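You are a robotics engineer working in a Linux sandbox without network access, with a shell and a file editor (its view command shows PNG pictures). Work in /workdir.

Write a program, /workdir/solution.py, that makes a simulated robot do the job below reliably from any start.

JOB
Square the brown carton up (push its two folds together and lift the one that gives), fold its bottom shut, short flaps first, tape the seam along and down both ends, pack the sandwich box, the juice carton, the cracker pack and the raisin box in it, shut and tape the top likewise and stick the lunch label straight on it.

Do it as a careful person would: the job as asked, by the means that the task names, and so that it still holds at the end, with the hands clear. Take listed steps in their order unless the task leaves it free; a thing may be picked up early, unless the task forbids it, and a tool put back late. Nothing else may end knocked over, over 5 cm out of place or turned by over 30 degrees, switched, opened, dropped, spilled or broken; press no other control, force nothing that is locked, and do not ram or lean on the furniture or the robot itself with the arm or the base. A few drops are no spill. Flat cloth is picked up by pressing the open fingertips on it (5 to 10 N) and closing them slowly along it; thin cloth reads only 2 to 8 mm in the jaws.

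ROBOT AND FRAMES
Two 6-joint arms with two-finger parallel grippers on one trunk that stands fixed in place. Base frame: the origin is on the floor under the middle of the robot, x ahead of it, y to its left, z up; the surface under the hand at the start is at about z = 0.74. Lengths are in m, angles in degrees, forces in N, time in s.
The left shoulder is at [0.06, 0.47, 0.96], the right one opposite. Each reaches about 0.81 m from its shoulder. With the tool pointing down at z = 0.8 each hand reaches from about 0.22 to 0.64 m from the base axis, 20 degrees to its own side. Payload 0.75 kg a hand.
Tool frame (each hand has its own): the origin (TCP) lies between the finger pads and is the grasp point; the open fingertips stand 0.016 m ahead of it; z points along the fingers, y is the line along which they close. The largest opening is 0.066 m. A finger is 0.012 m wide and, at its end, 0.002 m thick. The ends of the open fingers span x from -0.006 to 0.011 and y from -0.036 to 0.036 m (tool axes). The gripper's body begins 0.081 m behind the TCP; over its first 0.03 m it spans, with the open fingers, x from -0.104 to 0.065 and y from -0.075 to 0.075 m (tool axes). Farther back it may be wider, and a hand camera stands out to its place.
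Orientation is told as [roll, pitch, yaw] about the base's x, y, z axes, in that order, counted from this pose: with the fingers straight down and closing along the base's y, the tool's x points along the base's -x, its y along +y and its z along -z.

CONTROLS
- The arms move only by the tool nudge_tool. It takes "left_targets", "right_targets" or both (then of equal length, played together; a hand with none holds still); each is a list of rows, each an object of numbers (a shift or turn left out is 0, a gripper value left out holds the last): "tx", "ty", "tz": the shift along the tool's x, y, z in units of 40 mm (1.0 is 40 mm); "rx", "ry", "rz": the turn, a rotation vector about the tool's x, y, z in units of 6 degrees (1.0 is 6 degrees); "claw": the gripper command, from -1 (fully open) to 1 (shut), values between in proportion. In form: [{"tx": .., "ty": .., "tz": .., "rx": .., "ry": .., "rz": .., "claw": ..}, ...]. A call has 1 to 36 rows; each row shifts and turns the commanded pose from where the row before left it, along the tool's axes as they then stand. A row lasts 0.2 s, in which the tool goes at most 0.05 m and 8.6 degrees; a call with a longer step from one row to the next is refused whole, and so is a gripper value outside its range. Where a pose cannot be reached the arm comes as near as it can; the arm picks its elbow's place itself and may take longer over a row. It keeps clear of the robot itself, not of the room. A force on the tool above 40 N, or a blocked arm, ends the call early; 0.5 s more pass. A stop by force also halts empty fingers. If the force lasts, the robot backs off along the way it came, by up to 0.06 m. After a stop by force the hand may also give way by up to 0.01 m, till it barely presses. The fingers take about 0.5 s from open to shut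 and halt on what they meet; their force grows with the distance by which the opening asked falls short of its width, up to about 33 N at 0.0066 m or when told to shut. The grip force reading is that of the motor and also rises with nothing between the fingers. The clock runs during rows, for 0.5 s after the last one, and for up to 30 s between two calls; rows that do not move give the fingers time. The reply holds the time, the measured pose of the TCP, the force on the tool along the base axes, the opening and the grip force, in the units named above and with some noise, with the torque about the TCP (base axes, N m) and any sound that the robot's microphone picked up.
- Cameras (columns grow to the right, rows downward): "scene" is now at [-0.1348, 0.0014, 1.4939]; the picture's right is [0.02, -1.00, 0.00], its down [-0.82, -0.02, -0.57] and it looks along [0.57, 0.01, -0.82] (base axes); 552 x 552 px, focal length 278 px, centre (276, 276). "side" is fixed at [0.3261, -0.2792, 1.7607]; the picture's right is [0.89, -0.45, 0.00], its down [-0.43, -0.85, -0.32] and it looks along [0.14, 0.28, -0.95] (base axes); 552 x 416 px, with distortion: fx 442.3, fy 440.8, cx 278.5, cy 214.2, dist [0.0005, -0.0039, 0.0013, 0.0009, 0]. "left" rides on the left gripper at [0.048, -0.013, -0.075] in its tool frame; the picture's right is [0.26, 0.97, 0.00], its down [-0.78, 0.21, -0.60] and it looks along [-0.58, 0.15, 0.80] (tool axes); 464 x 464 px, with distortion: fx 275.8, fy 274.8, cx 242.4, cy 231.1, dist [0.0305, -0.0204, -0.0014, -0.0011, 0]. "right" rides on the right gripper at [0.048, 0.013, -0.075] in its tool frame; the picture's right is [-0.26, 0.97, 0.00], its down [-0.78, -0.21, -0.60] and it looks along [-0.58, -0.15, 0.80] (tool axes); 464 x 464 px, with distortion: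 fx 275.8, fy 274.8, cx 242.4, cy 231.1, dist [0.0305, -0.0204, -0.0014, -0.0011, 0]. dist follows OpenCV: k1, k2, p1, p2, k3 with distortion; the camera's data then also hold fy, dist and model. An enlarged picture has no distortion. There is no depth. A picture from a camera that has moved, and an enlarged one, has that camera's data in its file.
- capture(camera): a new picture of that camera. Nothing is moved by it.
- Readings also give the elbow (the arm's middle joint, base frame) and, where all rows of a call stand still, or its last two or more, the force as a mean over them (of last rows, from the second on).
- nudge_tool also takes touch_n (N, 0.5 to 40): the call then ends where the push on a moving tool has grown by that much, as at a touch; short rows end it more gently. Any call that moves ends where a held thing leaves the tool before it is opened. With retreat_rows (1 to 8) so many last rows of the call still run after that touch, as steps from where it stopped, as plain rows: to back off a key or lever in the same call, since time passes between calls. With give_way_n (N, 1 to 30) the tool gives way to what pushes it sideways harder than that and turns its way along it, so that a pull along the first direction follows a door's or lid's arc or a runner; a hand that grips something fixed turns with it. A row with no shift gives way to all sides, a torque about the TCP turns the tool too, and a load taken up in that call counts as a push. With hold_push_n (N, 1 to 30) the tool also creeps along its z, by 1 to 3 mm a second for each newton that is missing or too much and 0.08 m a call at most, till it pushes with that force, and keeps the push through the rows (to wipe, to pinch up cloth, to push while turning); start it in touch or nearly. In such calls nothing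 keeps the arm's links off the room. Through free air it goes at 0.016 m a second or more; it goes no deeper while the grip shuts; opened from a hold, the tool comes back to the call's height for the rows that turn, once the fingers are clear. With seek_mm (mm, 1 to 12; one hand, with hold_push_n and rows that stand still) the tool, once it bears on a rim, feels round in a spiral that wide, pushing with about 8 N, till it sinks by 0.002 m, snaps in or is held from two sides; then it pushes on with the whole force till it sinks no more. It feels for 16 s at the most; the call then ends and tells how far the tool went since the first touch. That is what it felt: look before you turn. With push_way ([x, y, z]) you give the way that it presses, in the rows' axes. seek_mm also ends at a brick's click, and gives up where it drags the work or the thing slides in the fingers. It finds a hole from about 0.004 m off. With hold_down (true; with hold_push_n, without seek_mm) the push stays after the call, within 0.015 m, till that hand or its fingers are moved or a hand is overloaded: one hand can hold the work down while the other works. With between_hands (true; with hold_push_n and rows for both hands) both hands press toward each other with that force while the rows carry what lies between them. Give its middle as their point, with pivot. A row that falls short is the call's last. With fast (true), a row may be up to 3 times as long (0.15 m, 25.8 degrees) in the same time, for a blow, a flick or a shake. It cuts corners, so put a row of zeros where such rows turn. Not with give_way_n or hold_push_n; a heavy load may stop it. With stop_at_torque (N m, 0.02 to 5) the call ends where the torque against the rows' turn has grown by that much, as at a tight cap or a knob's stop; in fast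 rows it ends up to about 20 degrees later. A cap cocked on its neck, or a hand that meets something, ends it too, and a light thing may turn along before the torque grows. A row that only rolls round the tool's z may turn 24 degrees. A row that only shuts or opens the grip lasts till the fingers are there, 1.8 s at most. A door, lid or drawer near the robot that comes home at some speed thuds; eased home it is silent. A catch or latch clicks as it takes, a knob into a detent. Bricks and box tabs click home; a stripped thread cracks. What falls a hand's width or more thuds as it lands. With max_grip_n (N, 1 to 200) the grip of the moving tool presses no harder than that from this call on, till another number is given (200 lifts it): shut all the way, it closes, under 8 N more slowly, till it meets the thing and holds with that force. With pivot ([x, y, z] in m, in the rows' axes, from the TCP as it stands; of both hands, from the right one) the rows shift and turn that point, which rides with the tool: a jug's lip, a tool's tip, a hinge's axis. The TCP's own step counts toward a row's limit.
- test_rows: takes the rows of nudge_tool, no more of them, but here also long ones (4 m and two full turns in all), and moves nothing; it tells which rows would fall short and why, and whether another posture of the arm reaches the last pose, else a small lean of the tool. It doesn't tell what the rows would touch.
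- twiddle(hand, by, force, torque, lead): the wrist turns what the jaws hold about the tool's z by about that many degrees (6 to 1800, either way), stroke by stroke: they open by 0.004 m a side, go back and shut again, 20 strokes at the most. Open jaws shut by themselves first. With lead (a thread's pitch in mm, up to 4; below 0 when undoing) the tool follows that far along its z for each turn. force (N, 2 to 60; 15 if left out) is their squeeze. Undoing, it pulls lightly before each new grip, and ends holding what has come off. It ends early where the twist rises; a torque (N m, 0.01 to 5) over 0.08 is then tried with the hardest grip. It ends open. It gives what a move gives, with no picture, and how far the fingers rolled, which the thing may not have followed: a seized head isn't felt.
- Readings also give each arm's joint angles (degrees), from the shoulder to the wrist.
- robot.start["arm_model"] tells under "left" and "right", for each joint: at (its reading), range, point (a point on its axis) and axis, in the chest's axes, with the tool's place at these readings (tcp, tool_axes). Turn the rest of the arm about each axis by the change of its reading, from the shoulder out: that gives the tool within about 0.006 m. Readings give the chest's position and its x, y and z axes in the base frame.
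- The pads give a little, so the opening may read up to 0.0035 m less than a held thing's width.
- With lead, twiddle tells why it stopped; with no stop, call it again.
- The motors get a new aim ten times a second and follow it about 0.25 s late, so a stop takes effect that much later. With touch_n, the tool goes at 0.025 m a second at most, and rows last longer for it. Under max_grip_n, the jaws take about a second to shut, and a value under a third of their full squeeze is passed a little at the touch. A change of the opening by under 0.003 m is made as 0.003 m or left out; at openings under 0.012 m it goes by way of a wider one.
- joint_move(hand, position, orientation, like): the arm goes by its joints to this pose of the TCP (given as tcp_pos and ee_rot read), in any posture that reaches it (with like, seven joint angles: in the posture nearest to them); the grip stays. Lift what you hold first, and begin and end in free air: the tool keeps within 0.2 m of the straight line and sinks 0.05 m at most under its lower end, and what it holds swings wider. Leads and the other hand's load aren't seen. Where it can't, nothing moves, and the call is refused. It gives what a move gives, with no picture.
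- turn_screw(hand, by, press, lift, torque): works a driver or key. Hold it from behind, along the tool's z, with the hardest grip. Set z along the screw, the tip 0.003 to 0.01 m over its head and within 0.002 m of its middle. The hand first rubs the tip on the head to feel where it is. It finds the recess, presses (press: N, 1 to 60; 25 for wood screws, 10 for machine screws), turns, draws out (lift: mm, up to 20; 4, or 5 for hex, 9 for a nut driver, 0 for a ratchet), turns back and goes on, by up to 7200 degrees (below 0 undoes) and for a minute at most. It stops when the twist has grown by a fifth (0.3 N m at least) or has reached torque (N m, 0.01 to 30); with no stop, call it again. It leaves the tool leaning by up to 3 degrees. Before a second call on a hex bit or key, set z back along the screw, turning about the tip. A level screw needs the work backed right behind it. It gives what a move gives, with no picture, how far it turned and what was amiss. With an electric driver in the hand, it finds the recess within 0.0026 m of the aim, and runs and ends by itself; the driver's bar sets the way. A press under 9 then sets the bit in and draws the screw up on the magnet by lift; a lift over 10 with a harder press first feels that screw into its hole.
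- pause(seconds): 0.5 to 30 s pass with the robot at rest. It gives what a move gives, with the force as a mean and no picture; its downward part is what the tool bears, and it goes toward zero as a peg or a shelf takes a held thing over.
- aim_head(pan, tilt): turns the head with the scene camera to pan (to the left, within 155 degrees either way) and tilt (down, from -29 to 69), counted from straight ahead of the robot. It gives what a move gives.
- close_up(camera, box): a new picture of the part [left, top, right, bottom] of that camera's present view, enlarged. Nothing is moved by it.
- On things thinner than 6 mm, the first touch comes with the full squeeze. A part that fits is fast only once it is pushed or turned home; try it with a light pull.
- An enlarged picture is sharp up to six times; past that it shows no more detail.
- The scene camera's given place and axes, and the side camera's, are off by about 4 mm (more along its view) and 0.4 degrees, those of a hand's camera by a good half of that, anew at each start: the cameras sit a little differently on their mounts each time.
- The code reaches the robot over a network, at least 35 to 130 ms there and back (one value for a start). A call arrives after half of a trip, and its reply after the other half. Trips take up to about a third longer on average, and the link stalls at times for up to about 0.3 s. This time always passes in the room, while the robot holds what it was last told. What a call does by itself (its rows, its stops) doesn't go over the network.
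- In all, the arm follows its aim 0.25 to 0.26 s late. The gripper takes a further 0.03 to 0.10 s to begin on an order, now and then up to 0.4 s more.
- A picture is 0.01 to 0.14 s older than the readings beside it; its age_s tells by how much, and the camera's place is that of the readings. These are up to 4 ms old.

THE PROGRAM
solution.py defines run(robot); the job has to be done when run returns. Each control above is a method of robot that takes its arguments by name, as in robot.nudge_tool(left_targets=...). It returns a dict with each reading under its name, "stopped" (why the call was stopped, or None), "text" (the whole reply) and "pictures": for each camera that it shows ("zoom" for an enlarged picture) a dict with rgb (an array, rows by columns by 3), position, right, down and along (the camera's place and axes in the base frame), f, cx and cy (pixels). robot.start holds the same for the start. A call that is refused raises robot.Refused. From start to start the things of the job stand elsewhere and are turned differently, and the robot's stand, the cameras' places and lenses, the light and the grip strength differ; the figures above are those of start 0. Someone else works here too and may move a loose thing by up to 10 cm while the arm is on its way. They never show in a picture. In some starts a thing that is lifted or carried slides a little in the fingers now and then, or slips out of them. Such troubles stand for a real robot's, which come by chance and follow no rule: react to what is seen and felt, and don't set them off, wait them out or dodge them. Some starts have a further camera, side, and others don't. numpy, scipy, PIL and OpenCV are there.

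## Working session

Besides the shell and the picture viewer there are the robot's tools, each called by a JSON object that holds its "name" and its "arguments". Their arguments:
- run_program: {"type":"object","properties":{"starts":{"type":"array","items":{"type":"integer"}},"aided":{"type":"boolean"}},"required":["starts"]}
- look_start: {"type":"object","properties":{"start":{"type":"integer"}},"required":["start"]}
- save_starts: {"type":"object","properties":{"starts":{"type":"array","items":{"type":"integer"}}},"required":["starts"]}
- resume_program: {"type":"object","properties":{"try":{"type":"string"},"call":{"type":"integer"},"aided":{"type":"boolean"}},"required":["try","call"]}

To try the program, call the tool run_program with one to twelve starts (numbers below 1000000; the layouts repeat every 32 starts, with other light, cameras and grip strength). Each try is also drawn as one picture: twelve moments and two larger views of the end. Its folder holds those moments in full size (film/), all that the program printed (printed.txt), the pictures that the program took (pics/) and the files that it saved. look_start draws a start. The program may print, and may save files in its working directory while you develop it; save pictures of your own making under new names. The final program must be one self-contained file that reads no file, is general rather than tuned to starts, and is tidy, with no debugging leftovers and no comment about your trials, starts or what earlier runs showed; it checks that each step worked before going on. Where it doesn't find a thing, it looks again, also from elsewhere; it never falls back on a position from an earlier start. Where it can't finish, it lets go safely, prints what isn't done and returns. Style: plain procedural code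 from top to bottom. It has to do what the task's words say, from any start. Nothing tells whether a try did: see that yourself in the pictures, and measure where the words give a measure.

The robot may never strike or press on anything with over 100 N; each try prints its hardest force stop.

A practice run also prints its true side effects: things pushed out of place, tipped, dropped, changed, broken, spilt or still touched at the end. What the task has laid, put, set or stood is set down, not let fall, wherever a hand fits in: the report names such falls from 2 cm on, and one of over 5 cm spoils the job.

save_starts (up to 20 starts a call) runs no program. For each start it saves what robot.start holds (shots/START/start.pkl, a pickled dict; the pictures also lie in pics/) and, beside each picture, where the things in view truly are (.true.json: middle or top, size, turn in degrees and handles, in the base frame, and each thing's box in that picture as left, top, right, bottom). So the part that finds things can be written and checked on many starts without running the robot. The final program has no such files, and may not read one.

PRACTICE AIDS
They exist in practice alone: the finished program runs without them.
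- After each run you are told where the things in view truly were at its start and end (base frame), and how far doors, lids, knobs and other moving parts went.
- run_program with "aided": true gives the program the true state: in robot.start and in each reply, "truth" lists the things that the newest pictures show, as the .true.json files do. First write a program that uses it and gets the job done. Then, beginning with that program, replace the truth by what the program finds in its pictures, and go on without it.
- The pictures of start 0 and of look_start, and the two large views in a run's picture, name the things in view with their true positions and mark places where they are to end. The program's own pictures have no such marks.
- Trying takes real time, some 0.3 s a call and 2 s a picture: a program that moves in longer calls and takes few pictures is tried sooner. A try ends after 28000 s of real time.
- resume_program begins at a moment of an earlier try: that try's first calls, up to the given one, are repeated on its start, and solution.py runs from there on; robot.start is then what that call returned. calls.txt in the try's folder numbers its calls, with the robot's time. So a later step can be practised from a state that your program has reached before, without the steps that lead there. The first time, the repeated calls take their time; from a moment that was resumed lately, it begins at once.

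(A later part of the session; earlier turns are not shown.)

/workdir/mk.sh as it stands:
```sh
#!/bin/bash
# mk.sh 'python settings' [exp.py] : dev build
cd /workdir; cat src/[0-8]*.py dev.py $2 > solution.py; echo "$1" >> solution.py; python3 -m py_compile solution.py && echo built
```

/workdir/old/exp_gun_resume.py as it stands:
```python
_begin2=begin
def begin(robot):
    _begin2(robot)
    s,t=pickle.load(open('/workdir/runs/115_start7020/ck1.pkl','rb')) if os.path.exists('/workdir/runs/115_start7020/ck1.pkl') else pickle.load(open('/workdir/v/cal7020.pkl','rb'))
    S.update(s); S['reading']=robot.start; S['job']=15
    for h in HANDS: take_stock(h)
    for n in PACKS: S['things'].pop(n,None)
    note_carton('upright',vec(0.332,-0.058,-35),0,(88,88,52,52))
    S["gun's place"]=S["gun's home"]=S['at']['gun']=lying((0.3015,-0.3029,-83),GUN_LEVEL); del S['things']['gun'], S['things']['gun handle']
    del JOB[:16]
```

```bash
cd /workdir && cat src/55_tape.py dev.py; cat sm.sh lg.sh vs.py t41.py
```

```text
# ------------------------------------------------------------------- taping

GUN_POINTS = np.vstack([HANDLE[0], ROLL[0, ::3], ROLL[0, 1::3], drum(*ROLLER[:2], 0.014, -0.029, 0.029)[0, ::3]])
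NOSE_DOWN = np.column_stack([-Z, X, -Y])
TAPING_PLACE = vec(0.355, -0.05, -28)


def hanging(droop_angle=48):
    """The gun in the tool's axes, as it hangs from the fingers."""
    R = np.column_stack([vec(cosd(droop_angle), 0, sind(droop_angle)), -Y, vec(sind(droop_angle), 0, -cosd(droop_angle))])
    return vec(0, 0, 0.006) + R @ vec(0.047, 0.0165, 0.014), R


def gun_grasp(gun, lean=0):
    return compose(gun, (vec(-0.053, -0.017, -0.005 + 0.02 * sind(lean)), rx(-lean) @ np.diag([1, -1, -1])))


def gun_arc(gun):
    """The hand's way from the gun lying flat to the gun hanging free, its nose staying on the table at first."""
    grasp, nose = gun_grasp(gun), gun[1][:, 0]
    return [shifted(grasp, 0.22 * sind(a) * Z + 0.2 * (1 - cosd(a)) * nose) for a in range(0, 51, 10)] + [shifted(grasp, 0.24 * Z + 0.06 * nose)]


def off_body(pose):
    return gap_to(placed(pose, GRIPPER), BODY)


def grip_gun(lean):
    """Shut the fingers lightly on the handle, after a look from close by."""
    grasp = gun_grasp(S["at"]["gun"], lean)
    approach("right", [shifted(grasp, 0.09 * Z), grasp], grip=0.066)
    go("right", shifted(grasp, 0.045 * Z))
    cam = hand_picture("right")
    gun = settle(cam, gun_parts(cam), S["at"]["gun"], (0.003, 0.003, 0))
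    note("gun", lean, (gun[0] - S["at"]["gun"][0]) * 1000, share(cam, colour(cam, "red"), placed(gun, HANDLE)))
    if norm(gun[0] - S["at"]["gun"][0]) > 0.02 or share(cam, colour(cam, "red"), placed(gun, HANDLE)) < 0.6:
        raise Trouble("the tape gun has been moved")
    note_gun(gun)
    go("right", shifted(gun_grasp(gun, lean), 0.035 * Z), grip=0.042 + lean / 3000, least=3)
    go("right", gun_grasp(gun, lean), speed=0.06)
    width = jaws("right", 0, 6, max_grip_n=15)
    note("gun width", width)
    if not 0.015 < width < 0.027 + lean / 2000:
        raise Trouble("the fingers have missed the tape gun's handle")


def slide_gun(goal):
    """Slide the gun over the table; the fingers lean where it lies too near the robot to be taken from straight above."""
    lean = max(range(0, 21, 4), key=lambda lean: min(0.01, off_body(gun_grasp(S["at"]["gun"], lean))))
    grip_gun(lean)
    go("right", gun_grasp(goal, lean), speed=0.04, spin=12)
    jaws("right", 0.05, max_grip_n=200)
    note_gun(goal)
    step("right", 0.09 * Z)


def room_for_gun(gun, carton):
    """How far the gun's handle and the hand on it stay from the shut carton."""
    return gap_to(np.vstack([placed(gun, HANDLE[0]), placed(gun_grasp(gun), GRIPPER)]), [(shifted(carton, (LID - 1) * Z), vec(END, FLANK, 1))])


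def make_room():
    """Slide the gun aside for the time being if it lies too near the place for taping."""
    def cost(gun):
        others = crowding(placed(gun, GUN_POINTS), 0.02, ("carton", "gun", "gun handle")) + lack(off_body(gun_grasp(gun)), 0.015)
        return lack(room_for_gun(gun, carton), 0.035) + others + 30 * norm(gun[0] - p)

    look_for_gun()
    carton, (p, R) = lying(TAPING_PLACE, ON_FLAPS), S["at"]["gun"]
    note("room", room_for_gun((p, R), carton))
    if room_for_gun((p, R), carton) < 0.015 and "gun's place" not in S:
        moves = product((0.02, 0.04, 0.06, 0.08), (-120, -105, -90, -75), (0, 10, 20))
        aside = min(((p + far * heading(way), R @ rz(yaw)) for far, way, yaw in moves), key=cost)
        slide_gun(aside)
        note("slid", numbers_of(S["at"]["gun"]) - numbers_of((p, R)))
        S["gun's place"] = p + (aside[0] - p) * min(1, 0.035 / norm(aside[0] - p)), aside[1]
        park("right")
        look_for_gun()


def fallen(x):
    """The gun on the table, from the place of its roll's axle, a yaw, its turn about that axle and how far it is tipped up."""
    R = rz(x[2]) @ rx(-x[4]) @ rz(x[3])
    return vec(*(x[:2] - R[:2] @ AXLE), TABLE - (GUN_POINTS @ R[2]).min()), R


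def gun_match(cam):
    """A function that tells what area of red and of tape a fallen gun accounts for in this picture."""
    red, tape = ((colour(cam, name) - 0.4) * past_deck(cam) for name in ("red", "tape"))
    pixel = (norm(S["at"]["gun"][0] - cam["position"]) / cam["f"]) ** 2

    def match(x):
        gun = fallen(x)
        hub_shown = (cam["position"] - gun[0]) @ gun[1][:, 2] > 0
        face = HUB if hub_shown else PLATE
        parts = (red, HANDLE, 1), (red, face, hub_shown), (tape, np.concatenate([ROLL, STRAND, face]), 1), (tape, face, -1)
        return pixel * sum(sign * under(cam, weights, placed(gun, solids))[0] for weights, solids, sign in parts)

    return match


def find_fallen_gun(cam):
    """The numbers of the gun, be it flat or on an edge."""
    match, fits = gun_match(cam), []
    for spin, tip in ((0, 0), (-22, 90), (15, 90), (49, 90), (187, 90)):
        handle = placed(fallen(vec(0, 0, 0, spin, tip)), HANDLE[0].mean(0))
        places = scattered(cam, colour(cam, "red"), vec(*S["at"]["gun"][0][:2], handle[2]), 0.28, 0.02)
        starts = [vec(*(p - rz(yaw) @ handle)[:2], yaw, spin, tip) for p in places for yaw in range(-180, 180, 15)]
        fits.append(best_of(match, starts, (0.008, 0.008, 4, tip / 20, 0)))
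    note("fallen", *[f"{x} {value * 1e6:.0f}" for x, value in fits])
    x, area = max(fits, key=lambda fit: fit[1])
    return x if area > 0.0035 else None


def tipping_way(gun):
    """The hand over the roll of a gun that stands on an edge, on that roll, and where its open finger has pushed the gun over."""
    nose, side, hub = gun[1].T
    up = unit(Z + side * np.sign(side[2]))
    grasp = placed(gun, AXLE) + 0.04 * up, axes(-up, x=nose)
    return [shifted(grasp, 0.12 * up), grasp, shifted(grasp, 0.028 * Z - 0.07 * hub)]


def on_edge(gun, place):
    """This gun, still on its edge, where it has to stand so as to fall flat at this place and yaw."""
    hinge, R = (gun[0] - 0.029 * gun[1][:, 2]) * (1, 1, 0) + TABLE * Z, turn(90 * np.cross(gun[1][:, 2], Z))
    return compose(compose(lying(place, GUN_LEVEL), inverse(compose((hinge - R @ hinge, R), gun))), gun)


def right_gun():
    """Find a gun that has fallen; if it stands on an edge, slide it by its roll to a free place and tip it on to its plate."""
    def cost(place):
        points = np.vstack([placed(pose, GUN_POINTS) for pose in (on_edge(gun, place), lying(place, GUN_LEVEL))])
        room = crowding(points, 0.012, own) + lack(points[:, 0].min() - S["edge"], 0.035)
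        return room + strain("right", tipping_way(on_edge(gun, place))[1:], own) + lack(off_body(gun_grasp(lying(place, GUN_LEVEL), 12)), 0.01)

    x, own = seek("tape gun", find_fallen_gun, "right", S["at"]["gun"][0], 0.3), ("gun", "gun handle")
    if x[4] == 0:
        note_gun(fallen(x))
        return
    mark("gun", lying(x, TABLE), (-0.19, -0.03), (0.19, 0.03, 0.16))
    approach("right", tipping_way(fallen(x))[:2], grip=0.066)
    go("right", blend(*tipping_way(fallen(x))[:2], 0.4))
    near, area = climb(gun_match(hand_picture("right")), x, (0.004, 0.004, 2, 2, 0))
    note("edge", x, near, area * 1e6, fallen(near)[0], TR.get("red tape gun", {}).get("centre"))
    if norm(near[:2] - x[:2]) > 0.025 or area < 0.0035:
        raise Trouble("the tape gun has been moved")
    gun = fallen(near)
    place = best_place(cost, numbers_of(S["gun's home"]), (0.015, 0.015, 8))
    (over, grasp, _), (_, there, pushed) = tipping_way(gun), tipping_way(on_edge(gun, place))
    go("right", blend(over, grasp, 0.6), least=3)
    go("right", grasp, speed=0.04)
    check_free("right", 0.009)
    if not 0.04 < jaws("right", 0, 6, max_grip_n=20) < 0.062:
        raise Trouble("the fingers have missed the tape gun's roll")
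    go("right", [shifted(pose, 0.004 * Z) for pose in (grasp, there)], speed=0.05, spin=15)
    jaws("right", 0.066, max_grip_n=200)
    go("right", pushed, speed=0.03)
    note_gun(lying(place, GUN_LEVEL))
    step("right", 0.08 * Z)
    watch("tipped")
    note("flat", place, TR.get("red tape gun"))


def take_gun():
    for _ in range(3):
        park("right")
        look_for_gun()
        places = [shifted(S["at"]["gun"], out * S["at"]["gun"][1][:, 1]) for out in np.arange(0, 0.07, 0.003)]
        if off_body(gun_grasp(places[0])) > 0.004:
            break
        slide_gun(max(places[3:], key=lambda gun: min(0.01, off_body(gun_grasp(gun)))))
    grip_gun(0)
    S.setdefault("gun's home", S["at"]["gun"])
    take_up("right", "gun", placed(hanging(), GUN_POINTS), (0.42, vec(0.06, 0, 0.04)))
    del S["things"]["gun handle"]
    go("right", gun_arc(S["at"]["gun"])[1:], speed=0.07)
    jaws("right", 0, max_grip_n=200)


def gun_in_hand():
    """Hold the gun up before the head to see by what angle it droops in the fingers."""
    R = rz(-25) @ NOSE_DOWN
    approach("right", [compose((vec(0.2, -0.22, 0.93) - R @ ROLLER, R), inverse(hanging()))])
    cam, tool = head_picture(vec(0.2, -0.22, 1), 0.15), pose_of("right")

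    def solids(x):
        return placed(compose(tool, hanging(x[0])), np.concatenate([ROLL, STRAND])) + x[1] * cam["right"] + x[2] * cam["down"]

    tape = colour(cam, "tape")
    x, _ = best_of(lambda x: under(cam, tape - 0.3, solids(x))[0], [vec(a, 0, 0) for a in (34, 48, 62)], (3, 0.004, 0.004))
    note("held", x, share(cam, tape, solids(x)), width_of("right"))
    if share(cam, tape, solids(x)) < 0.42 or not 30 < x[0] < 62 or norm(x[1:]) > 0.02:
        raise Trouble("the tape gun does not hang as it should")
    return x[0] + 1.4


def gun_slide():
    """As the hand's camera sees it: how far the gun droops, and how far it has slid toward its nose and toward its plate."""
    cam, tool = hand_picture("right"), pose_of("right")
    parts = gun_parts(cam)

    def score(x):
        gun = compose(tool, compose(hanging(x[0]), (vec(x[1] + 0.009, 0, -x[2] - 0.003), np.eye(3))))
        return sum(under(cam, weights, placed(gun, solids))[0] for weights, solids in parts)

    x = best_of(score, product((36, 48, 60), (-0.01, 0.005, 0.02), (0, 0.012, 0.024)), (3, 0.004, 0.004))[0]
    note("slide", x * (1, 1000, 1000))
    return x


def gun_rest():
    """Where the gun is laid down: where it was lifted from, but after the top near its first place if it has been slid aside."""
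    home = S.get("gun's home", S["at"]["gun"])
    return S.get("gun's place", home) if S["stance"] == "upright" else home


def lay_gun():
    gun, slide = gun_rest(), np.clip(gun_slide()[1:] + (0.001, -0.004), 0, 0.03)
    way = gun_arc(shifted(gun, slide[1] * Z - slide[0] * gun[1][:, 0]))[::-1]
    approach("right", way)
    go("right", way[1:3], speed=0.07)
    S["load"]["right"] = (0.0, np.zeros(3))
    go("right", way[3:], speed=0.07)
    jaws("right", 0.042)
    let_go("right")
    note_gun(gun)
    del S["gun's home"]
    step("right", 0.1 * Z)


def rolling(carton, held, along, height, lean):
    """The tool pose that has the gun's roller here, its handle leaning so far toward the near end."""
    R = ry(-lean) @ NOSE_DOWN
    return compose(carton, compose((vec(along, 0, LID + height) - R @ ROLLER, R), inverse(held)))


def taping_way(carton, held):
    out, r = END + ROLLER_RADIUS, ROLLER_RADIUS
    stops = ((out + 0.015, 0.01, 0), (out + 0.015, -0.043, 0), (out, r, 0), (0.05, r, 15), (-END, r, 25),
             (-out - 0.008, r, 54), (-out - 0.014, -0.012, 56), (-out - 0.014, -0.047, 56), (-out - 0.06, 0.022, 35))
    return [rolling(carton, held, *at) for at in stops]


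def bear_down(pose, push):
    """Press the roller down at this pose and follow till the flaps are met; returns how much lower they lie than thought."""
    depth = 0.0
    for _ in range(2):
        go("right", shifted(pose, -depth * Z), push=push, speed=0.03, least=3)
        depth += np.clip((placed(aim_of("right"), S["point"]["right"]) - placed(pose_of("right"), S["point"]["right"]))[2], -0.008, 0.008)
    note("bear", round(depth * 1000, 1), force_on("right"))
    if depth > 0.014:
        raise Trouble("the roller has missed the carton")
    go("right", shifted(pose, -depth * Z), speed=0.03)
    return depth


def hold_flaps_shut():
    """Press the long flaps down with the left hand; returns the carton's pose, which that may shift."""
    over_flaps, on_flaps = across_seam(standing(), 0, -0.04, 0.06), across_seam(standing(), 0, -0.032)
    approach("left", [over_flaps, on_flaps], grip=0)
    confirm_carton()
    go("left", on_flaps, speed=0.05, push=-10 * Z)
    go("left", on_flaps, push=-20 * Z, least=3)
    place = fit_carton(carton_picture(), S["stance"], np.r_[S["carton"], S["skew"], SHUT], free=False)
    note("pressed", (place[:3] - S["carton"]) * (1000, 1000, 1), place[:3], tr())
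    note_carton(S["stance"], place, S["skew"], (90, 90, 70, 70))
    return standing()


def draw_tape(droop_angle):
    """Hold the flaps shut with the left hand and roll the tape up the far end, along the seam and down the near end."""
    carton = hold_flaps_shut()
    u, w = carton[1][:, 0], carton[1][:, 1]
    out, r = END + ROLLER_RADIUS, ROLLER_RADIUS

    def at(along, height, lean, aside=0.003):
        return shifted(rolling(carton, hanging(droop_angle - lean / 20), along, height, lean), aside * w)

    S["point"]["right"] = placed(hanging(droop_angle), ROLLER)
    approach("right", taping_way(carton, hanging(droop_angle)))
    if np.any(gun_slide()[1:] > (0.018, 0.01)):
        raise Trouble("the tape gun has slid in the fingers")
    go("right", at(out + 0.015, -0.037, 0), speed=0.07)
    wg("free")
    note("free", 1000 * (pose_of("right")[0] - aim_of("right")[0]))
    check_free("right", 0.009)
    go("right", at(out, -0.037, 0), speed=0.03, push=-10 * u, least=4)
    wg("touch")
    go("right", at(out, 0.006, 0), speed=0.03)
    wg("up")
    go("right", at(out, r + 0.006, 0), push=-2 * u, least=4)
    wg("corner")
    go("right", [at(out - 0.006, r + 0.01, 2), at(END - 0.016, r + 0.007, 6)], speed=0.03, push=-3 * u)
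    wg("over")
    top = r - bear_down(at(END - 0.018, r, 8), -12 * Z - 3 * u)
    wg("top")
    go("right", at(0.05, top, 15), speed=0.04)
    go("left", across_seam(carton, 0, -0.032, 0.006), push=0 * Z, least=2)
    go("left", across_seam(carton, 0.02, 0.045, 0.03))
    go("left", across_seam(carton, 0.02, 0.045), speed=0.05)
    go("left", across_seam(carton, 0.02, 0.045), push=-15 * Z, least=3)
    top -= bear_down(at(0.05, top, 15), -12 * Z - 3 * u)
    wg("mid")
    go("right", [at(0, top, 18), at(-END + 0.004, top, 22)], speed=0.04)
    wg("end")
    go("right", at(-END, top, 50), push=-6 * Z)
    wg("edge")
    go("right", at(-out - 0.008, r + 0.003, 54), speed=0.03, push=-2 * Z)
    for first, last, aside in ((-0.012, -0.012, 0.012), (-0.024, -0.045, 0.018)):  # the push sways the gun to the right
        go("right", at(-out - 0.014, first, 56, aside - 0.008), speed=0.04, push=0 * Z)
        go("right", at(-out, first, 56, aside), speed=0.03, push=10 * u, least=3)
        wg("wall")
        go("right", at(-out, last, 56, aside), speed=0.03)
        wg("down")
        go("right", at(-out - 0.014, last, 56, 0.01), speed=0.04, push=0 * Z, least=2)
    go("right", [at(-out - 0.06, 0.022, 35), at(-out - 0.06, 0.075, 20)], speed=0.06)
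    S["point"]["right"] = 0.016 * Z
    go("left", across_seam(carton, 0.02, 0.045, 0.03), push=0 * Z)
    step("left", 0.05 * Z + 0.05 * w)


def tape_shown(cam, carton, spots):
    """For each of these places on the carton's middle line, whether its colour differs from the card on both sides."""
    picture = np.log(cv2.GaussianBlur(cam["rgb"].astype(np.float32), (0, 0), 1.5) + 5)
    at = project(cam, placed(carton, np.array(spots)[:, None] + np.outer((-0.012, 0.012, -0.042, 0.042), Y))) - 0.5
    colours = cv2.remap(picture, at.astype(np.float32), None, cv2.INTER_LINEAR)
    red, green, blue = (colours[:, :2] - colours[:, 2:]).mean(1).T
    note("tape", (np.linalg.norm([red - green, green - blue, (red + green + blue) / 9], axis=0) * 100).round().astype(int))
    return np.linalg.norm([red - green, green - blue, (red + green + blue) / 9], axis=0) > 0.04


def is_taped(carton):
    """See the tape along the seam and down the near end from the head, and down the far end from the right hand."""
    cam, end = head_picture(carton[0] + LID * Z, 0.15), placed(carton, vec(END, 0, 0.03))
    seam = tape_shown(cam, carton, [(along, 0, LID) for along in np.linspace(-0.095, 0.095, 20)])
    near = tape_shown(cam, carton, [(-END, 0, height) for height in (0.04, 0.032, 0.024)])
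    views = [looking_at("right", end, heading(S["carton"][2] + azimuth, tilt), 0.24) for azimuth in (120, 140, 160) for tilt in (35, 50)]
    approach("right", [min(views, key=lambda pose: strain("right", [pose], ()))], grip=0.066)
    far = tape_shown(hand_picture("right"), carton, [(END, 0, height) for height in (0.04, 0.032, 0.024)])
    return seam.mean() > 0.85 and near.all() and far.all()


def tape_seam(stance):
    if "gun's home" in S:
        right_gun()
    if not fold_long_flaps(stance):
        return False
    if min(S["flaps"][2:]) > 75:
        if is_taped(standing()):
            return True
        if S["done"].count(stance + " strip") >= 3:
            S["doubts"].append(f"the tape may not be whole on the side that was up with the carton {stance}")
            return True
    take_gun()
    draw_tape(gun_in_hand())
    S["done"].append(stance + " strip")
    lay_gun()
    S["flaps"][:] = SHUT


# ---- development helpers
import pickle, json, time, traceback, warnings, os
warnings.filterwarnings('ignore')
np.set_printoptions(precision=3, suppress=True, linewidth=200)
class Abort(Exception): pass
TIMING=False; PATIENCE=100
_log=[]; TR={}; RESUME=None; UNTIL=None; WATCH=('down','laid')
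def note(*a):
    if not _log: _log.append(open('log.txt','w',buffering=1))
    _log[0].write(f"[{S.get('n',0)}] "+' '.join(f'{v:.3f}' if isinstance(v,(float,np.floating)) else str(v) for v in a)+'\n')
_call=call
def call(name,**k):
    S['n']=S.get('n',0)+1
    t0=time.time(); c0=S['reading'].get('clock',0)
    try: r=_call(name,**k)
    except Trouble:
        if time.time()-t0>200: note('SLOW broken',name); raise Abort()
        raise
    dt,ds=time.time()-t0,r.get('clock',c0)-c0
    if TIMING: note('   ',name,f'real {dt:.1f} sim {ds:.1f}')
    if dt>45 and dt>20*ds:
        note('SLOW',name,round(dt),round(ds,1)); S['slow']=S.get('slow',0)+dt
        if S['slow']>PATIENCE: raise Abort()
    _truth(r)
    if r.get('stopped'): note('STOP',r['stopped'][:130])
    for line in r.get('text','').split('\n'):
        if 'out of reach' in line or 'sound' in line or 'heard' in line or 'microphone' in line: note(line[:150])
    if name in('nudge_tool','pause','joint_move'): S.setdefault('rec',[]).append((S['n'],dict(S['sent']),dict(S['aim']),{k:v for k,v in r.items() if k not in('text','pictures','truth')}))
    for c,p in (r.get('pictures') or {}).items():
        if name in('close_up','capture'): S.setdefault('pics',{})[S['n']]=(dict({k:v for k,v in p.items() if k!='rgb'},cam=c),r.get('truth'),{h:read_joints(h) for h in HANDS})
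    return r
def _truth(r):
    t=r.get('truth')
    if t:
        for x in (t['things'] if isinstance(t,dict) else t): TR[x['name'].replace('brown carton ','')]=dict(x,n=S.get('n',0))
def st(*hs):
    for h in hs or HANDS:
        p,R=pose_of(h); a=aim_of(h)
        note(f" {h[0]} p{p.round(3)} d{((p-a[0])*1000).round(1)} a{norm(rotvec(R.T@a[1])):.1f} F{force_on(h)} w{width_of(h)} q{np.round(read_joints(h)).astype(int)}")
def tr():
    if 'brown carton' not in TR: return ''
    c=TR['brown carton']; n=max(x['n'] for x in TR.values())
    s=' '.join(f"{''.join(w[0] for w in k.split())}={t['now']:.0f}" for k,t in sorted(TR.items()) if 'now' in t and t['n']>=n and abs(t['now'])>0.9 and k not in('back wall',))
    m=(vec(*c['centre'])+TR['back wall']['centre'])/2 if 'back wall' in TR else vec(*c['centre'])
    return f"| m{m} y{c.get('yaw')} t{c.get('tilt')} {s}"
def watch(tag):
    if WATCH is True or tag in WATCH:
        head_picture(vec(*S['carton'][:2],0.84),0.22); note(' ',tag,tr(),'F',force_on('left').round(),force_on('right').round())
def seen(cam,fits):
    fits=sorted(fits,key=lambda f:-f[0]); l,stance,x=fits[0]; rival=[round(l-f[0]) for f in fits if f[1]!=stance][:1]
    note('seen',stance,x[:2],x[2:].round().astype(int),round(mismatch(cam,carton_shape(stance,x)),2),*rival,tr())
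def gun_truth(t,Rguess):
    c=vec(*t['centre']); d=unit(vec(*t['handles'][0])-c); zg=Rguess[:,2]; zg=unit(zg-d*(zg@d)); d0=unit(vec(-0.093,-0.017,0))
    return c,np.column_stack([d,np.cross(zg,d),zg])@np.column_stack([d0,np.cross(Z,d0),Z]).T
def wg(tag):
    if not(WATCH is True or tag in WATCH): return
    head_picture(vec(*S['carton'][:2],0.9),0.3); t=TR['red tape gun']; tool=pose_of('right'); g=gun_truth(t,tool[1]@hanging()[1]); h=compose(inverse(tool),g)
    f=TR['brown carton']; R=rz(wrap(f['yaw']+28,180)-28); m=vec(*f['centre']); m=m+R[:,1]*0.077*np.sign((vec(*S['carton'][:2],0)-m)@R[:,1]); gc=compose(inverse((m+LID*Z,R)),g)
    note(f" {tag} roller {(placed(gc,ROLLER)*1000).round()} lean {atand(gc[1][0,0],-gc[1][2,0]):.0f} skew {np.degrees(np.arcsin(gc[1][1,0])):.0f} al {atand(h[1][2,0],h[1][0,0]):.0f} side {np.degrees(np.arcsin(h[1][1,0])):.0f} F {(force_on('right')@R).round()} m {m[:2]}")
def seen_gun(pose):
    g=TR.get('red tape gun')
    if g: note('  gun err',((pose[0]-g['centre'])*1000).round(),'tilt',g['tilt'],round(90-np.degrees(np.arccos(abs(pose[1][2,0])))))
_see_to=see_to
def see_to(f,*a):
    k=S['job']=S.get('job',-1)+1
    pickle.dump(({n:v for n,v in S.items() if n not in('robot','rec','pics')},TR),open(f'ck{k}.pkl','wb'))
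    if UNTIL is not None and k>=UNTIL: raise Trouble('until')
    note(f"== {k} {f.__name__} {' '.join(v for v in a if isinstance(v,str))} t={S['reading'].get('clock',0):.0f} cpu={time.process_time():.0f}")
    _see_to(f,*a)
_begin=begin
def begin(robot):
    _begin(robot)
    if RESUME:
        s,t=pickle.load(open(f'/workdir/runs/{RESUME[0]}/ck{RESUME[1]}.pkl','rb')); S.update(s); S.setdefault('without',{}); S.setdefault('done',[]); S.setdefault('doubts',[]); S.setdefault('drags',0); S.setdefault('misses',0); TR.update(t); S['job']-=1
        del JOB[:RESUME[1]]
_run=run
def run(robot):
    try: _run(robot)
    except Abort: note('abort')
    except Exception: note(traceback.format_exc()[-900:])
    note(f"== end t={S['reading'].get('clock',0):.0f} cpu={time.process_time():.0f}")
    pickle.dump((S.get('rec'),S.get('pics'),(S['head'],S['offset'],S['mount'])),open('rec.pkl','wb'))
_withdraw=withdraw
def withdraw():
    if UNTIL is None or S['job']<UNTIL: _withdraw()
def lab():
    t=TR.get('lunch label'); f=TR['brown carton']; R=rz(wrap(f['yaw']+28,180)-28); m=vec(*f['centre']); m=m+R[:,1]*0.077*np.sign((vec(*S['carton'][:2],0)-m)@R[:,1])
    return f"label {(((vec(*t['centre'])-m)@R)*1000).round()} yaw {wrap(t['yaw']+90-f['yaw'],180)} {t.get('tilt')} {t.get('foot_top_z')} n{t['n']}" if t else ''
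_watch=watch
def watch(tag):
    _watch(tag)
    if tag=='laid': note(lab())
def sway(carton,x):
    gun=compose(pose_of('right'),compose(hanging(x[0]),(vec(x[1]+0.009,0,-x[2]-0.003),np.eye(3)))); g2=compose(pose_of('right'),hanging(x[0]))
    note('sway',(placed(compose(inverse(carton),gun),ROLLER)*1000).round(),(placed(compose(inverse(carton),g2),ROLLER)*1000).round()[1])
#!/bin/bash
# sm.sh runprefix : troubles etc.
cd /workdir; for d in runs/$1_*; do echo "-- ${d#*_start} $(tail -1 $d/log.txt | cut -d' ' -f4-)"; awk '/==/{j=$3} /TROUBLE|SLOW|abort|label at|Error/{print j, $0}' $d/log.txt | sed -E 's/  */ /g; s/a hand was stopped: stopped//' | cut -c1-${2:-110} | awk '!(/label at/ && !s++)'; done
#!/bin/bash
# lg.sh run fromjob [width]
d=$(ls -d /workdir/runs/*${1} | tail -1); awk "/== ${2:-0} /{f=1} f" $d/log.txt | sed -E 's/  */ /g; s/\[ /[/g; s/ \]/]/g; s/([^0-9])0\.([0-9])/\1.\2/g; s/([0-9])\.0?([] ])/\1\2/g; s/([0-9][0-9]\.[0-9])[0-9]+/\1/g' | cut -c1-${3:-190}
import sys,os,glob,json,cv2,numpy as np
rows=[]
for run in sorted(glob.glob('runs/%s_*'%sys.argv[1])):
    pics=sorted((os.path.basename(p) for p in glob.glob(run+'/pics/*.png')),key=lambda n:int(n.split('_')[0]))
    sel=[]
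    for i,n in enumerate(pics):
        if 'right' in n and int(n.split('_')[0])>100 and 'zoom' in pics[i-1]:
            c=json.load(open(run+'/pics/'+n[:-4]+'.json')); a=np.array(c['along']); p=c['position']
            if a[2]<-0.45 and a[1]>0.3 and 0.9<p[2]<1.06 and p[1]>-0.45 and p[0]>0.4: sel+=[pics[i-1],n]
    print(run,sel)
    sel=(sel[:2]+sel[-2:] if len(sel)>=4 else sel)+[pics[-1]]
    ims=[]
    for n in sel:
        im=cv2.imread(run+'/pics/'+n); s=330/max(im.shape[:2]); im=cv2.resize(im,None,fx=s,fy=s,interpolation=cv2.INTER_AREA)
        c=np.zeros((330,330,3),np.uint8); c[:im.shape[0],:im.shape[1]]=im[:330,:330]
        cv2.putText(c,run.split('start')[1]+' '+n[:-4],(3,14),0,.5,(255,0,0),2); ims.append(c)
    while len(ims)<5: ims.append(np.zeros((330,330,3),np.uint8))
    rows.append(np.hstack(ims))
cv2.imwrite('v/a.png',np.vstack(rows[:3]))
if len(rows)>3: cv2.imwrite('v/b.png',np.vstack(rows[3:6]))
from t40 import load
import off
from off import *
import json,os,sys
off.note=lambda *a: print('   ',*[s.split()[-1] for s in a[1:]],end='')
S['at']={'gun':lying((0.33,-0.32,-90),GUN_LEVEL)}
for run,n in (('113_start7020',504),('119_start5009',99),('119_start3014',92),('119_start3014',72),('119_start5009',72),('113_start8023',467),('112_start2021',221),('113_start4042',494),('112_start31',240)):
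    t=time.time(); x=find_fallen_gun(load(run,n)); print('  ->',x,None if x is None else fallen(x)[0],round(time.time()-t,1))
g=fallen(vec(.3,-.3,-68,-22,90)); print(on_edge(g,(0.3,-0.3,-90)))
```

```bash
cd /workdir && ./mk.sh "WATCH=('tipped',);UNTIL=17" old/exp_gun_resume.py && cat runs/120_start5009/log.txt | cut -c1-260 | tail -30; ls runs/120_start5009/pics | head -30; cat t40.py; cat sh.py
```

```text
built
[78] == 2 recover  t=149 cpu=0
[79] fallen [   0.143   -0.535 -180.       0.       0.   ] 2936 [  0.155  -0.456 162.    -17.5    90.   ] 3283 [   0.424   -0.493 -181.      15.      90.   ] 4450 [   0.416   -0.48  -147.      45.625   90.   ] 4369 [   0.384   -0.484 -167.     187.      90.   
[82] edge [   0.424   -0.493 -181.      15.      90.   ] [   0.404   -0.505 -193.       5.375   90.   ] 5775.924 [ 0.435 -0.514  0.807] [0.293, -0.465, 0.817]
[82] place [  0.381  -0.417 -95.5  ] 0.000
[85] TROUBLE the fingers have missed the tape gun's roll
[94] fallen [   0.143   -0.537 -180.       0.       0.   ] 3040 [  0.16   -0.458 160.    -19.75   90.   ] 3296 [   0.422   -0.493 -185.      11.625   90.   ] 4644 [   0.409   -0.469 -171.      49.      90.   ] 4529 [   0.386   -0.482 -165.     187.      90.   
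[97] edge [   0.422   -0.493 -185.      11.625   90.   ] [   0.398   -0.501 -192.5      7.125   90.   ] 5988.630 [ 0.428 -0.509  0.808] [0.292, -0.464, 0.817]
[97] TROUBLE the tape gun has been moved
[106] fallen [   0.143   -0.537 -180.       0.       0.   ] 3037 [  0.158  -0.456 160.    -18.625  90.   ] 3306 [   0.418   -0.487 -179.      16.125   90.   ] 4622 [   0.409   -0.469 -171.      49.      90.   ] 4533 [   0.386   -0.482 -165.     187.      90.  
[109] edge [   0.418   -0.487 -179.      16.125   90.   ] [   0.393   -0.499 -194.       6.875   90.   ] 6132.432 [ 0.423 -0.509  0.808] [0.292, -0.464, 0.817]
[109] TROUBLE the tape gun has been moved
[118] fallen [   0.143   -0.537 -180.       0.       0.   ] 3042 [  0.158  -0.456 160.    -18.625  90.   ] 3312 [   0.424   -0.493 -184.      12.75    90.   ] 4608 [   0.409   -0.469 -171.      49.      90.   ] 4505 [   0.386   -0.482 -165.     187.      90.  
[121] edge [   0.424   -0.493 -184.      12.75    90.   ] [   0.41    -0.505 -190.625    5.75    90.   ] 5928.169 [ 0.441 -0.513  0.807] [0.292, -0.464, 0.817]
[121] place [  0.381  -0.417 -93.5  ] 0.000
[124] TROUBLE the fingers have missed the tape gun's roll
[132] abort
[132] == end t=229 cpu=9
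100_zoom.json
100_zoom.png
103_right.json
103_right.png
117_zoom.json
117_zoom.png
121_right.json
121_right.png
131_zoom.json
131_zoom.png
134_right.json
134_right.png
144_zoom.json
144_zoom.png
148_right.json
148_right.png
from off import *
import json
def load(run,n):
    f=glob.glob(f'/workdir/runs/{run}/pics/{n:03d}_*.png')[0]
    c=json.load(open(f[:-4]+'.json')); c={k:(np.array(v) if isinstance(v,list) else v) for k,v in c.items()}
    c['rgb']=cv2.imread(f)[...,::-1].copy(); return c
GUN_EDGES = [(vec(-0.157, -0.007, -0.029), 21.7, -1), (vec(-0.157, -0.027, -0.029), -6.8, 1)]
def tipped(gun, edge, angle=90):
    corner, way, sense = edge
    R = turn(sense * angle * heading(way))
    return compose(gun, (corner - R @ corner, R))
if __name__=='__main__':
    e=GUN_EDGES[0]
    g=tipped(lying((0,0,0),GUN_LEVEL),e); print(g, tipped(lying((0,0,0),GUN_LEVEL),GUN_EDGES[1]))
    R=rz(-67-numbers_of(g)[2]); g=(vec(0.247,-0.212,0.789),R@g[1])
    ims=[]
    for n in (504,503,509,507):
        cam=load('113_start7020',n)
        im=drawn(cam,placed(g,HANDLE)); im=drawn(cam,placed(g,ROLL),im=im); im=drawn(cam,placed(g,drum(*ROLLER[:2],0.012,-0.023,0.025)),im=im)
        ims+=[im,np.dstack([colour(cam,'red'),colour(cam,'tape'),0*colour(cam,'tape')])*255]
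    sheet(ims,4,420)
import sys,cv2,numpy as np
run=sys.argv[1]; ims=[]; W=400
for n in sys.argv[2:]:
    import glob
    p=glob.glob('runs/%s/pics/%s*.png'%(run,n if '_' in n else n+'_'))+glob.glob('runs/%s/film/%s*.png'%(run,n.lstrip('f')))*n.startswith('f')
    im=cv2.imread(p[0]); s=W/max(im.shape[:2]); im=cv2.resize(im,None,fx=s,fy=s,interpolation=cv2.INTER_AREA)
    c=np.zeros((W,W,3),np.uint8); c[:im.shape[0],:im.shape[1]]=im[:W,:W]
    cv2.putText(c,n,(3,14),0,.5,(0,255,255),1); ims.append(c)
while len(ims)%4: ims.append(np.zeros((W,W,3),np.uint8))
cv2.imwrite('v/a.png',np.vstack([np.hstack(ims[i:i+4]) for i in range(0,len(ims),4)]))
```

{"name": "resume_program", "arguments": {"try": "113_start7020", "call": 450, "aided": true}}

```text
start 7020: the program ran to its end; ended at 1063 s after 101 calls; force stops 0; side effects: none; picture: runs/121_start7020/film.png
truly, at the start (base frame, m): brown carton middle [0.436, 0.093, 0.742], turned -92.0 degrees; sandwich box middle [0.323, 0.487, 0.764], turned 45.0 degrees; brown carton inside top [0.391, 0.094, 0.819], turned -92.0 degrees; juice carton middle [0.378, 0.431, 0.763], turned 45.0 degrees; cracker pack middle [0.429, 0.379, 0.758], turned 45.0 degrees; raisin box middle [0.478, 0.329, 0.755], turned 45.0 degrees; lunch label middle [0.448, -0.251, 0.815], turned -96.0 degrees; cane basket middle [0.545, -0.478, 0.76], turned -90.0 degrees; red napkin middle [0.573, -0.495, 0.765], its own corners [[0.52, -0.403, 0.746], [0.52, -0.548, 0.747], [0.6, -0.587, 0.789], [0.634, -0.407, 0.746]], 35% lying open; lunch tray middle [0.399, 0.41, 0.745], turned 45.0 degrees; red tape gun middle [0.315, -0.28, 0.769], turned -92.0 degrees; label feeder middle [0.474, -0.254, 0.777], turned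 -96.0 degrees; brown carton left bottom flap middle [0.352, 0.125, 0.748], turned to 0.0 degrees (shut 90.0, open 0.0); brown carton left wall middle [0.437, 0.123, 0.748], turned to 2.0 degrees (shut 90.0, open 0.0); brown carton left top flap middle [0.522, 0.12, 0.748], turned to 0.0 degrees (shut 90.0, open 0.0); brown carton front bottom flap middle [0.347, 0.095, 0.742], turned to 0.0 degrees (shut 90.0, open 0.0)
truly, at the end (base frame, m): brown carton middle [0.375, 0.006, 0.792], turned -35.0 degrees; sandwich box middle [0.282, -0.016, 0.767], turned 54.0 degrees; brown carton inside top [0.332, -0.057, 0.748], turned -35.0 degrees; juice carton middle [0.387, -0.088, 0.766], turned 54.0 degrees; cracker pack middle [0.341, -0.049, 0.757], turned 55.0 degrees; raisin box middle [0.351, -0.036, 0.782], turned 55.0 degrees; lunch label middle [0.448, -0.251, 0.815], turned -96.0 degrees; brown carton right top flap middle [0.39, -0.099, 0.839], turned to 90.0 degrees (shut 90.0, open 0.0); brown carton back top flap middle [0.314, -0.092, 0.843], turned to 89.9 degrees (shut 90.0, open 0.0); brown carton right wall middle [0.422, -0.12, 0.792], turned to 88.0 degrees (shut 90.0, open 0.0); label feeder middle [0.474, -0.254, 0.777], turned -96.0 degrees; brown carton back wall middle [0.292, -0.123, 0.792], turned to 92.0 degrees (shut 90.0, open 0.0); brown carton front top flap middle [0.354, -0.026, 0.843], turned to 90.3 degrees (shut 90.0, open 0.0); red tape gun middle [0.294, -0.29, 0.769], turned -84.0 degrees; brown carton right bottom flap middle [0.39, -0.099, 0.745], turned to 89.7 degrees (shut 90.0, open 0.0); brown carton left top flap middle [0.278, -0.019, 0.839], turned to 90.0 degrees (shut 90.0, open 0.0)
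truly, parts that move: brown carton left bottom flap turns from 90 (shut) to 0 (open) degrees: 0 at the start, 0 to 0 on the way, 0 at the end; brown carton left wall turns from 90 (shut) to 0 (open) degrees: 2 at the start, 2 to 88 on the way, 88 at the end; brown carton left top flap turns from 90 (shut) to 0 (open) degrees: 0 at the start, 0 to 90.1 on the way, 90 at the end; brown carton front bottom flap turns from 90 (shut) to 0 (open) degrees: 0 at the start, 0 to 0 on the way, 0 at the end; brown carton back top flap turns from 90 (shut) to 0 (open) degrees: 52 at the start, 52 to 90.2 on the way, 89.9 at the end; brown carton back wall turns from 90 (shut) to 0 (open) degrees: 92 at the start, 92 to 92 on the way, 92 at the end; brown carton right top flap turns from 90 (shut) to 0 (open) degrees: 88.6 at the start, 88.6 to 90.2 on the way, 90 at the end; brown carton front top flap turns from 90 (shut) to 0 (open) degrees: 52.6 at the start, 52.6 to 90.4 on the way, 90.3 at the end
Stopped, since until. Not done: stick the label on
```

```bash
cd /workdir && cat runs/121_start7020/log.txt | cut -c1-220 | head -30; ls runs/120_start5009/pics | sort -n | head -12; python3 sh.py 120_start5009 $(ls runs/120_start5009/pics/*.png | xargs -n1 basename | sort -n | head -8 | sed 's/\.png//')
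```

```text
[56] == 16 tape_seam upright t=885 cpu=0
[57] fallen [  0.135  -0.036 120.      0.      0.   ] 1285 [  0.26   -0.248 -68.    -20.875  90.   ] 5112 [  0.383  -0.368 138.     28.5    90.   ] 4249 [  0.379  -0.358 132.     51.25   90.   ] 4227 [  0.378  -0.374 -41
[61] edge [  0.26   -0.248 -68.    -20.875  90.   ] [  0.263  -0.246 -67.25  -20.375  90.   ] 6505.764 [ 0.251 -0.214  0.792] [0.247, -0.212, 0.789]
[61] place [  0.294  -0.352 -83.   ] 0.850
[69]   tipped | m[ 0.334 -0.059  0.792] y-35.0 t90 btf=52 ftf=53 rbf=90 rtf=89 rw=88 F [ 1. -2.  0.] [ 0.  0. -5.]
[69] flat [  0.294  -0.352 -83.   ] {'name': 'red tape gun', 'centre': [0.247, -0.356, 0.769], 'size': [0.307, 0.125, 0.058], 'yaw': -81.0, 'tilt': 0, 'foot_top_z': [0.74, 0.798], 'handles': [[0.216, -0.266, 0.769]], 'n'
[71] seen upright [ 0.337 -0.058] [-35  -2  88  89  53  54] 0.000 | m[ 0.334 -0.059  0.792] y-35.0 t90 btf=52 rtf=89
[71] here 20.931
[71] place [  0.34  -0.06 -32.5 ] 6.450
[76] gun 20 [3.375 2.812 0.   ] 0.901
[79] gun width 0.030
[88] gun 4 [2.438 3.    0.   ] 0.873
[91] gun width 0.022
[100] gun 0 [  6.    -16.313   0.   ] 0.676
[103] gun width 0.022
[107] held [47.5    0.002  0.006] 0.632 0.022
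[110] confirm [0. 0. 0.] 0
[113] pressed [-1.   0.   0.5] [  0.336  -0.058 -34.5  ] | m[ 0.334 -0.059  0.792] y-35.0 t90 bbf=90 btf=90 ftf=90 ltf=90 lw=88 rbf=90 rtf=90 rw=88
[115] slide [ 50.25 -15.    -6.  ]
[116] free [ 0.921 -1.856  2.622]
[117] heard: rip
[118] heard: rip
[121] heard: rip
[122] bear 9.400 [ 6.   3.9 16.1]
[124] heard: rip
[130] bear -0.500 [-0.1 -1.5  5.5]
[132] heard: rip, rip, rip, rip
[136] heard: rip
[140] heard: rip
[143] heard: snap
100_zoom.json
100_zoom.png
103_right.json
103_right.png
117_zoom.json
117_zoom.png
121_right.json
121_right.png
131_zoom.json
131_zoom.png
134_right.json
134_right.png
```

View /workdir/v/a.png

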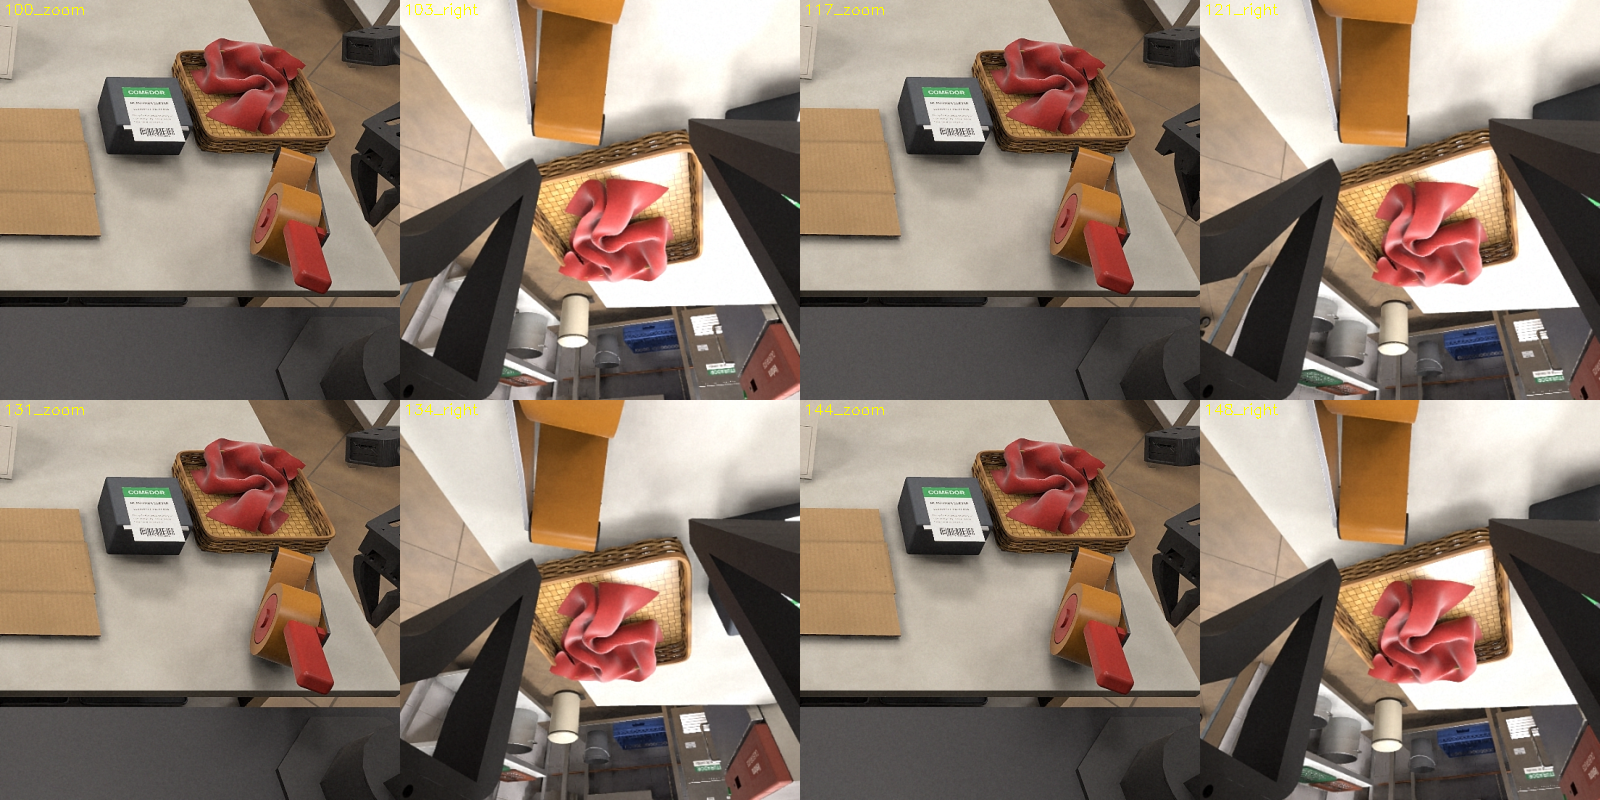

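```bash
cd /workdir && grep -n "brown things" -A8 -B8 src/40_carton.py; grep -n "aim_head" src/*.py; cat off.py | head -40; ls runs/119_start5009/pics | sort -n | grep png | tr '\n' ' '; ls runs/113_start7020/pics | sort -n | grep png | head -24| tr '\n' ' '
```

```text
51-    return ~hidden.any(0).reshape(points.shape[:3]) & (on_level(cam, project(cam, points), TABLE)[..., 0] > HIDDEN)
52-
53-
54-def carton_clues(cam):
55-    """Per pixel: whether it shows card, and the doubled direction of the edges near it, spread ever less widely."""
56-    if "clues" not in cam:
57-        card = colour(cam, "card")
58-        places = on_level(cam, np.dstack(np.indices(card.shape)[::-1]), TABLE)
59:        survey_cam, others = S["brown things"]
60-        own = 1 - cv2.remap(others, project(survey_cam, places).astype(np.float32), None, cv2.INTER_LINEAR)
61-        light = np.sqrt(cv2.GaussianBlur(cam["rgb"].astype(np.float32).mean(2), (0, 0), 0.8) + 10)
62-        gx, gy = (cv2.Sobel(light, -1, *order) * 100 for order in ((1, 0), (0, 1)))
63-        lines = (cv2.Canny(gx.astype(np.int16), gy.astype(np.int16), 80, 130, L2gradient=True) > 0) * np.exp(2j * np.arctan2(gy, gx))
64-        fields = [2.5 * s * cv2.GaussianBlur(np.dstack([lines.real, lines.imag]).astype(np.float32), (0, 0), s) for s in (5, 2.5, 1)]
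65-        arms = cover(cam, np.concatenate([placed(pose, block(0 * X, 2 * half)) for h in HANDS for pose, half in arm_boxes(h)]))
66-        glare = grown(grown(card * own > 0.5, 45), -45) & (min(S["flaps"]) > 75)  # tape and label on a shut carton
67-        cam["clues"] = card * own - (1 - card) * (hsv(cam)[2] > 0.3) * (places[..., 0] > HIDDEN) * ~grown(arms, 6) * ~glare, fields
src/10_vision.py:65:def aim_head(pan, tilt):
src/10_vision.py:66:    call("aim_head", pan=pan, tilt=tilt)
src/20_flat.py:71:    aim_head(0, 50)
import pickle,sys,glob,time,warnings
warnings.filterwarnings('ignore')
for f in sorted(glob.glob('/workdir/src/[0-8]*.py')): exec(open(f).read())
np.set_printoptions(precision=4,suppress=True,linewidth=200)
def note(*a): print(*a)
def data(s):
    return pickle.load(open(sorted(glob.glob(f'/workdir/runs/05[46]_start{s}/data.pkl')+glob.glob(f'/workdir/runs/057_start{s}/data.pkl'))[-1],'rb'))
def calibrated(D,tag):
    p=dict(D[tag][0]); head,offset,mount=D['cal']
    return hand_camera(p,offset[p['hand']],mount[p['hand']]) if 'hand' in p else remounted(p,head)
def sheet(ims,cols,size=400,out='/workdir/v/a.png'):
    ims=[cv2.resize(np.ascontiguousarray(i if i.ndim==3 else np.dstack([i]*3)).astype(np.uint8),(size,size),interpolation=cv2.INTER_AREA) for i in ims]; ims+=[ims[0]*0]*(-len(ims)%cols)
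    cv2.imwrite(out,np.vstack([np.hstack(ims[i:i+cols]) for i in range(0,len(ims),cols)])[...,::-1])
def drawn(cam,solids,col=(0,255,0),im=None):
    im=cam['rgb'].copy() if im is None else im
    for p in outline(cam,np.array(solids),3)[1]: cv2.circle(im,(int(p[0]),int(p[1])),1,col,-1)
    return im
import functools
@functools.lru_cache(None)
def rec(run): return pickle.load(open(f'/workdir/runs/{run}/rec.pkl','rb'))
def pic(run,n,cal=True):
    _,pics,(head,offset,mount)=rec(run); p,t,q=pics[n]; p=dict(p); k=sorted(pics).index(n)
    files=[f for f in sorted(glob.glob(f'/workdir/runs/{run}/pics/*.png')) if '/000_' not in f]
    files=files[-len(pics):]
    p['rgb']=cv2.imread(files[k])[...,::-1].copy(); c=p['cam']
    if cal: p=hand_camera(dict(p,hand=c,joints=q[c]),offset[c],mount[c]) if c in HANDS else remounted(p,head)
    p['T']={x['name'].replace('brown carton ',''):x for x in (t['things'] if isinstance(t,dict) else t or [])}
    return p
000_left.png 000_right.png 000_scene.png 000_side.png 007_scene.png 008_zoom.png 010_left.png 013_left.png 015_left.png 019_left.png 022_left.png 028_left.png 033_zoom.png 036_right.png 038_right.png 041_right.png 045_right.png 048_right.png 054_right.png 059_zoom.png 060_zoom.png 062_zoom.png 063_zoom.png 064_zoom.png 065_zoom.png 066_zoom.png 067_zoom.png 068_zoom.png 069_zoom.png 070_zoom.png 071_zoom.png 072_zoom.png 073_zoom.png 077_right.png 099_zoom.png 103_right.png 113_zoom.png 117_right.png 127_zoom.png 131_right.png 141_zoom.png 144_right.png 154_zoom.png 158_right.png 168_zoom.png 171_right.png 181_zoom.png 185_right.png 195_zoom.png 198_right.png 208_zoom.png 211_right.png 221_zoom.png 225_right.png 234_zoom.png 238_right.png 247_zoom.png 251_right.png 000_left.png 000_right.png 000_scene.png 000_side.png 007_scene.png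 008_zoom.png 010_left.png 013_left.png 015_left.png 019_left.png 022_left.png 028_left.png 033_zoom.png 036_right.png 038_right.png 041_right.png 045_right.png 048_right.png 054_right.png 059_zoom.png 060_zoom.png 062_zoom.png 063_zoom.png 064_zoom.png 
```

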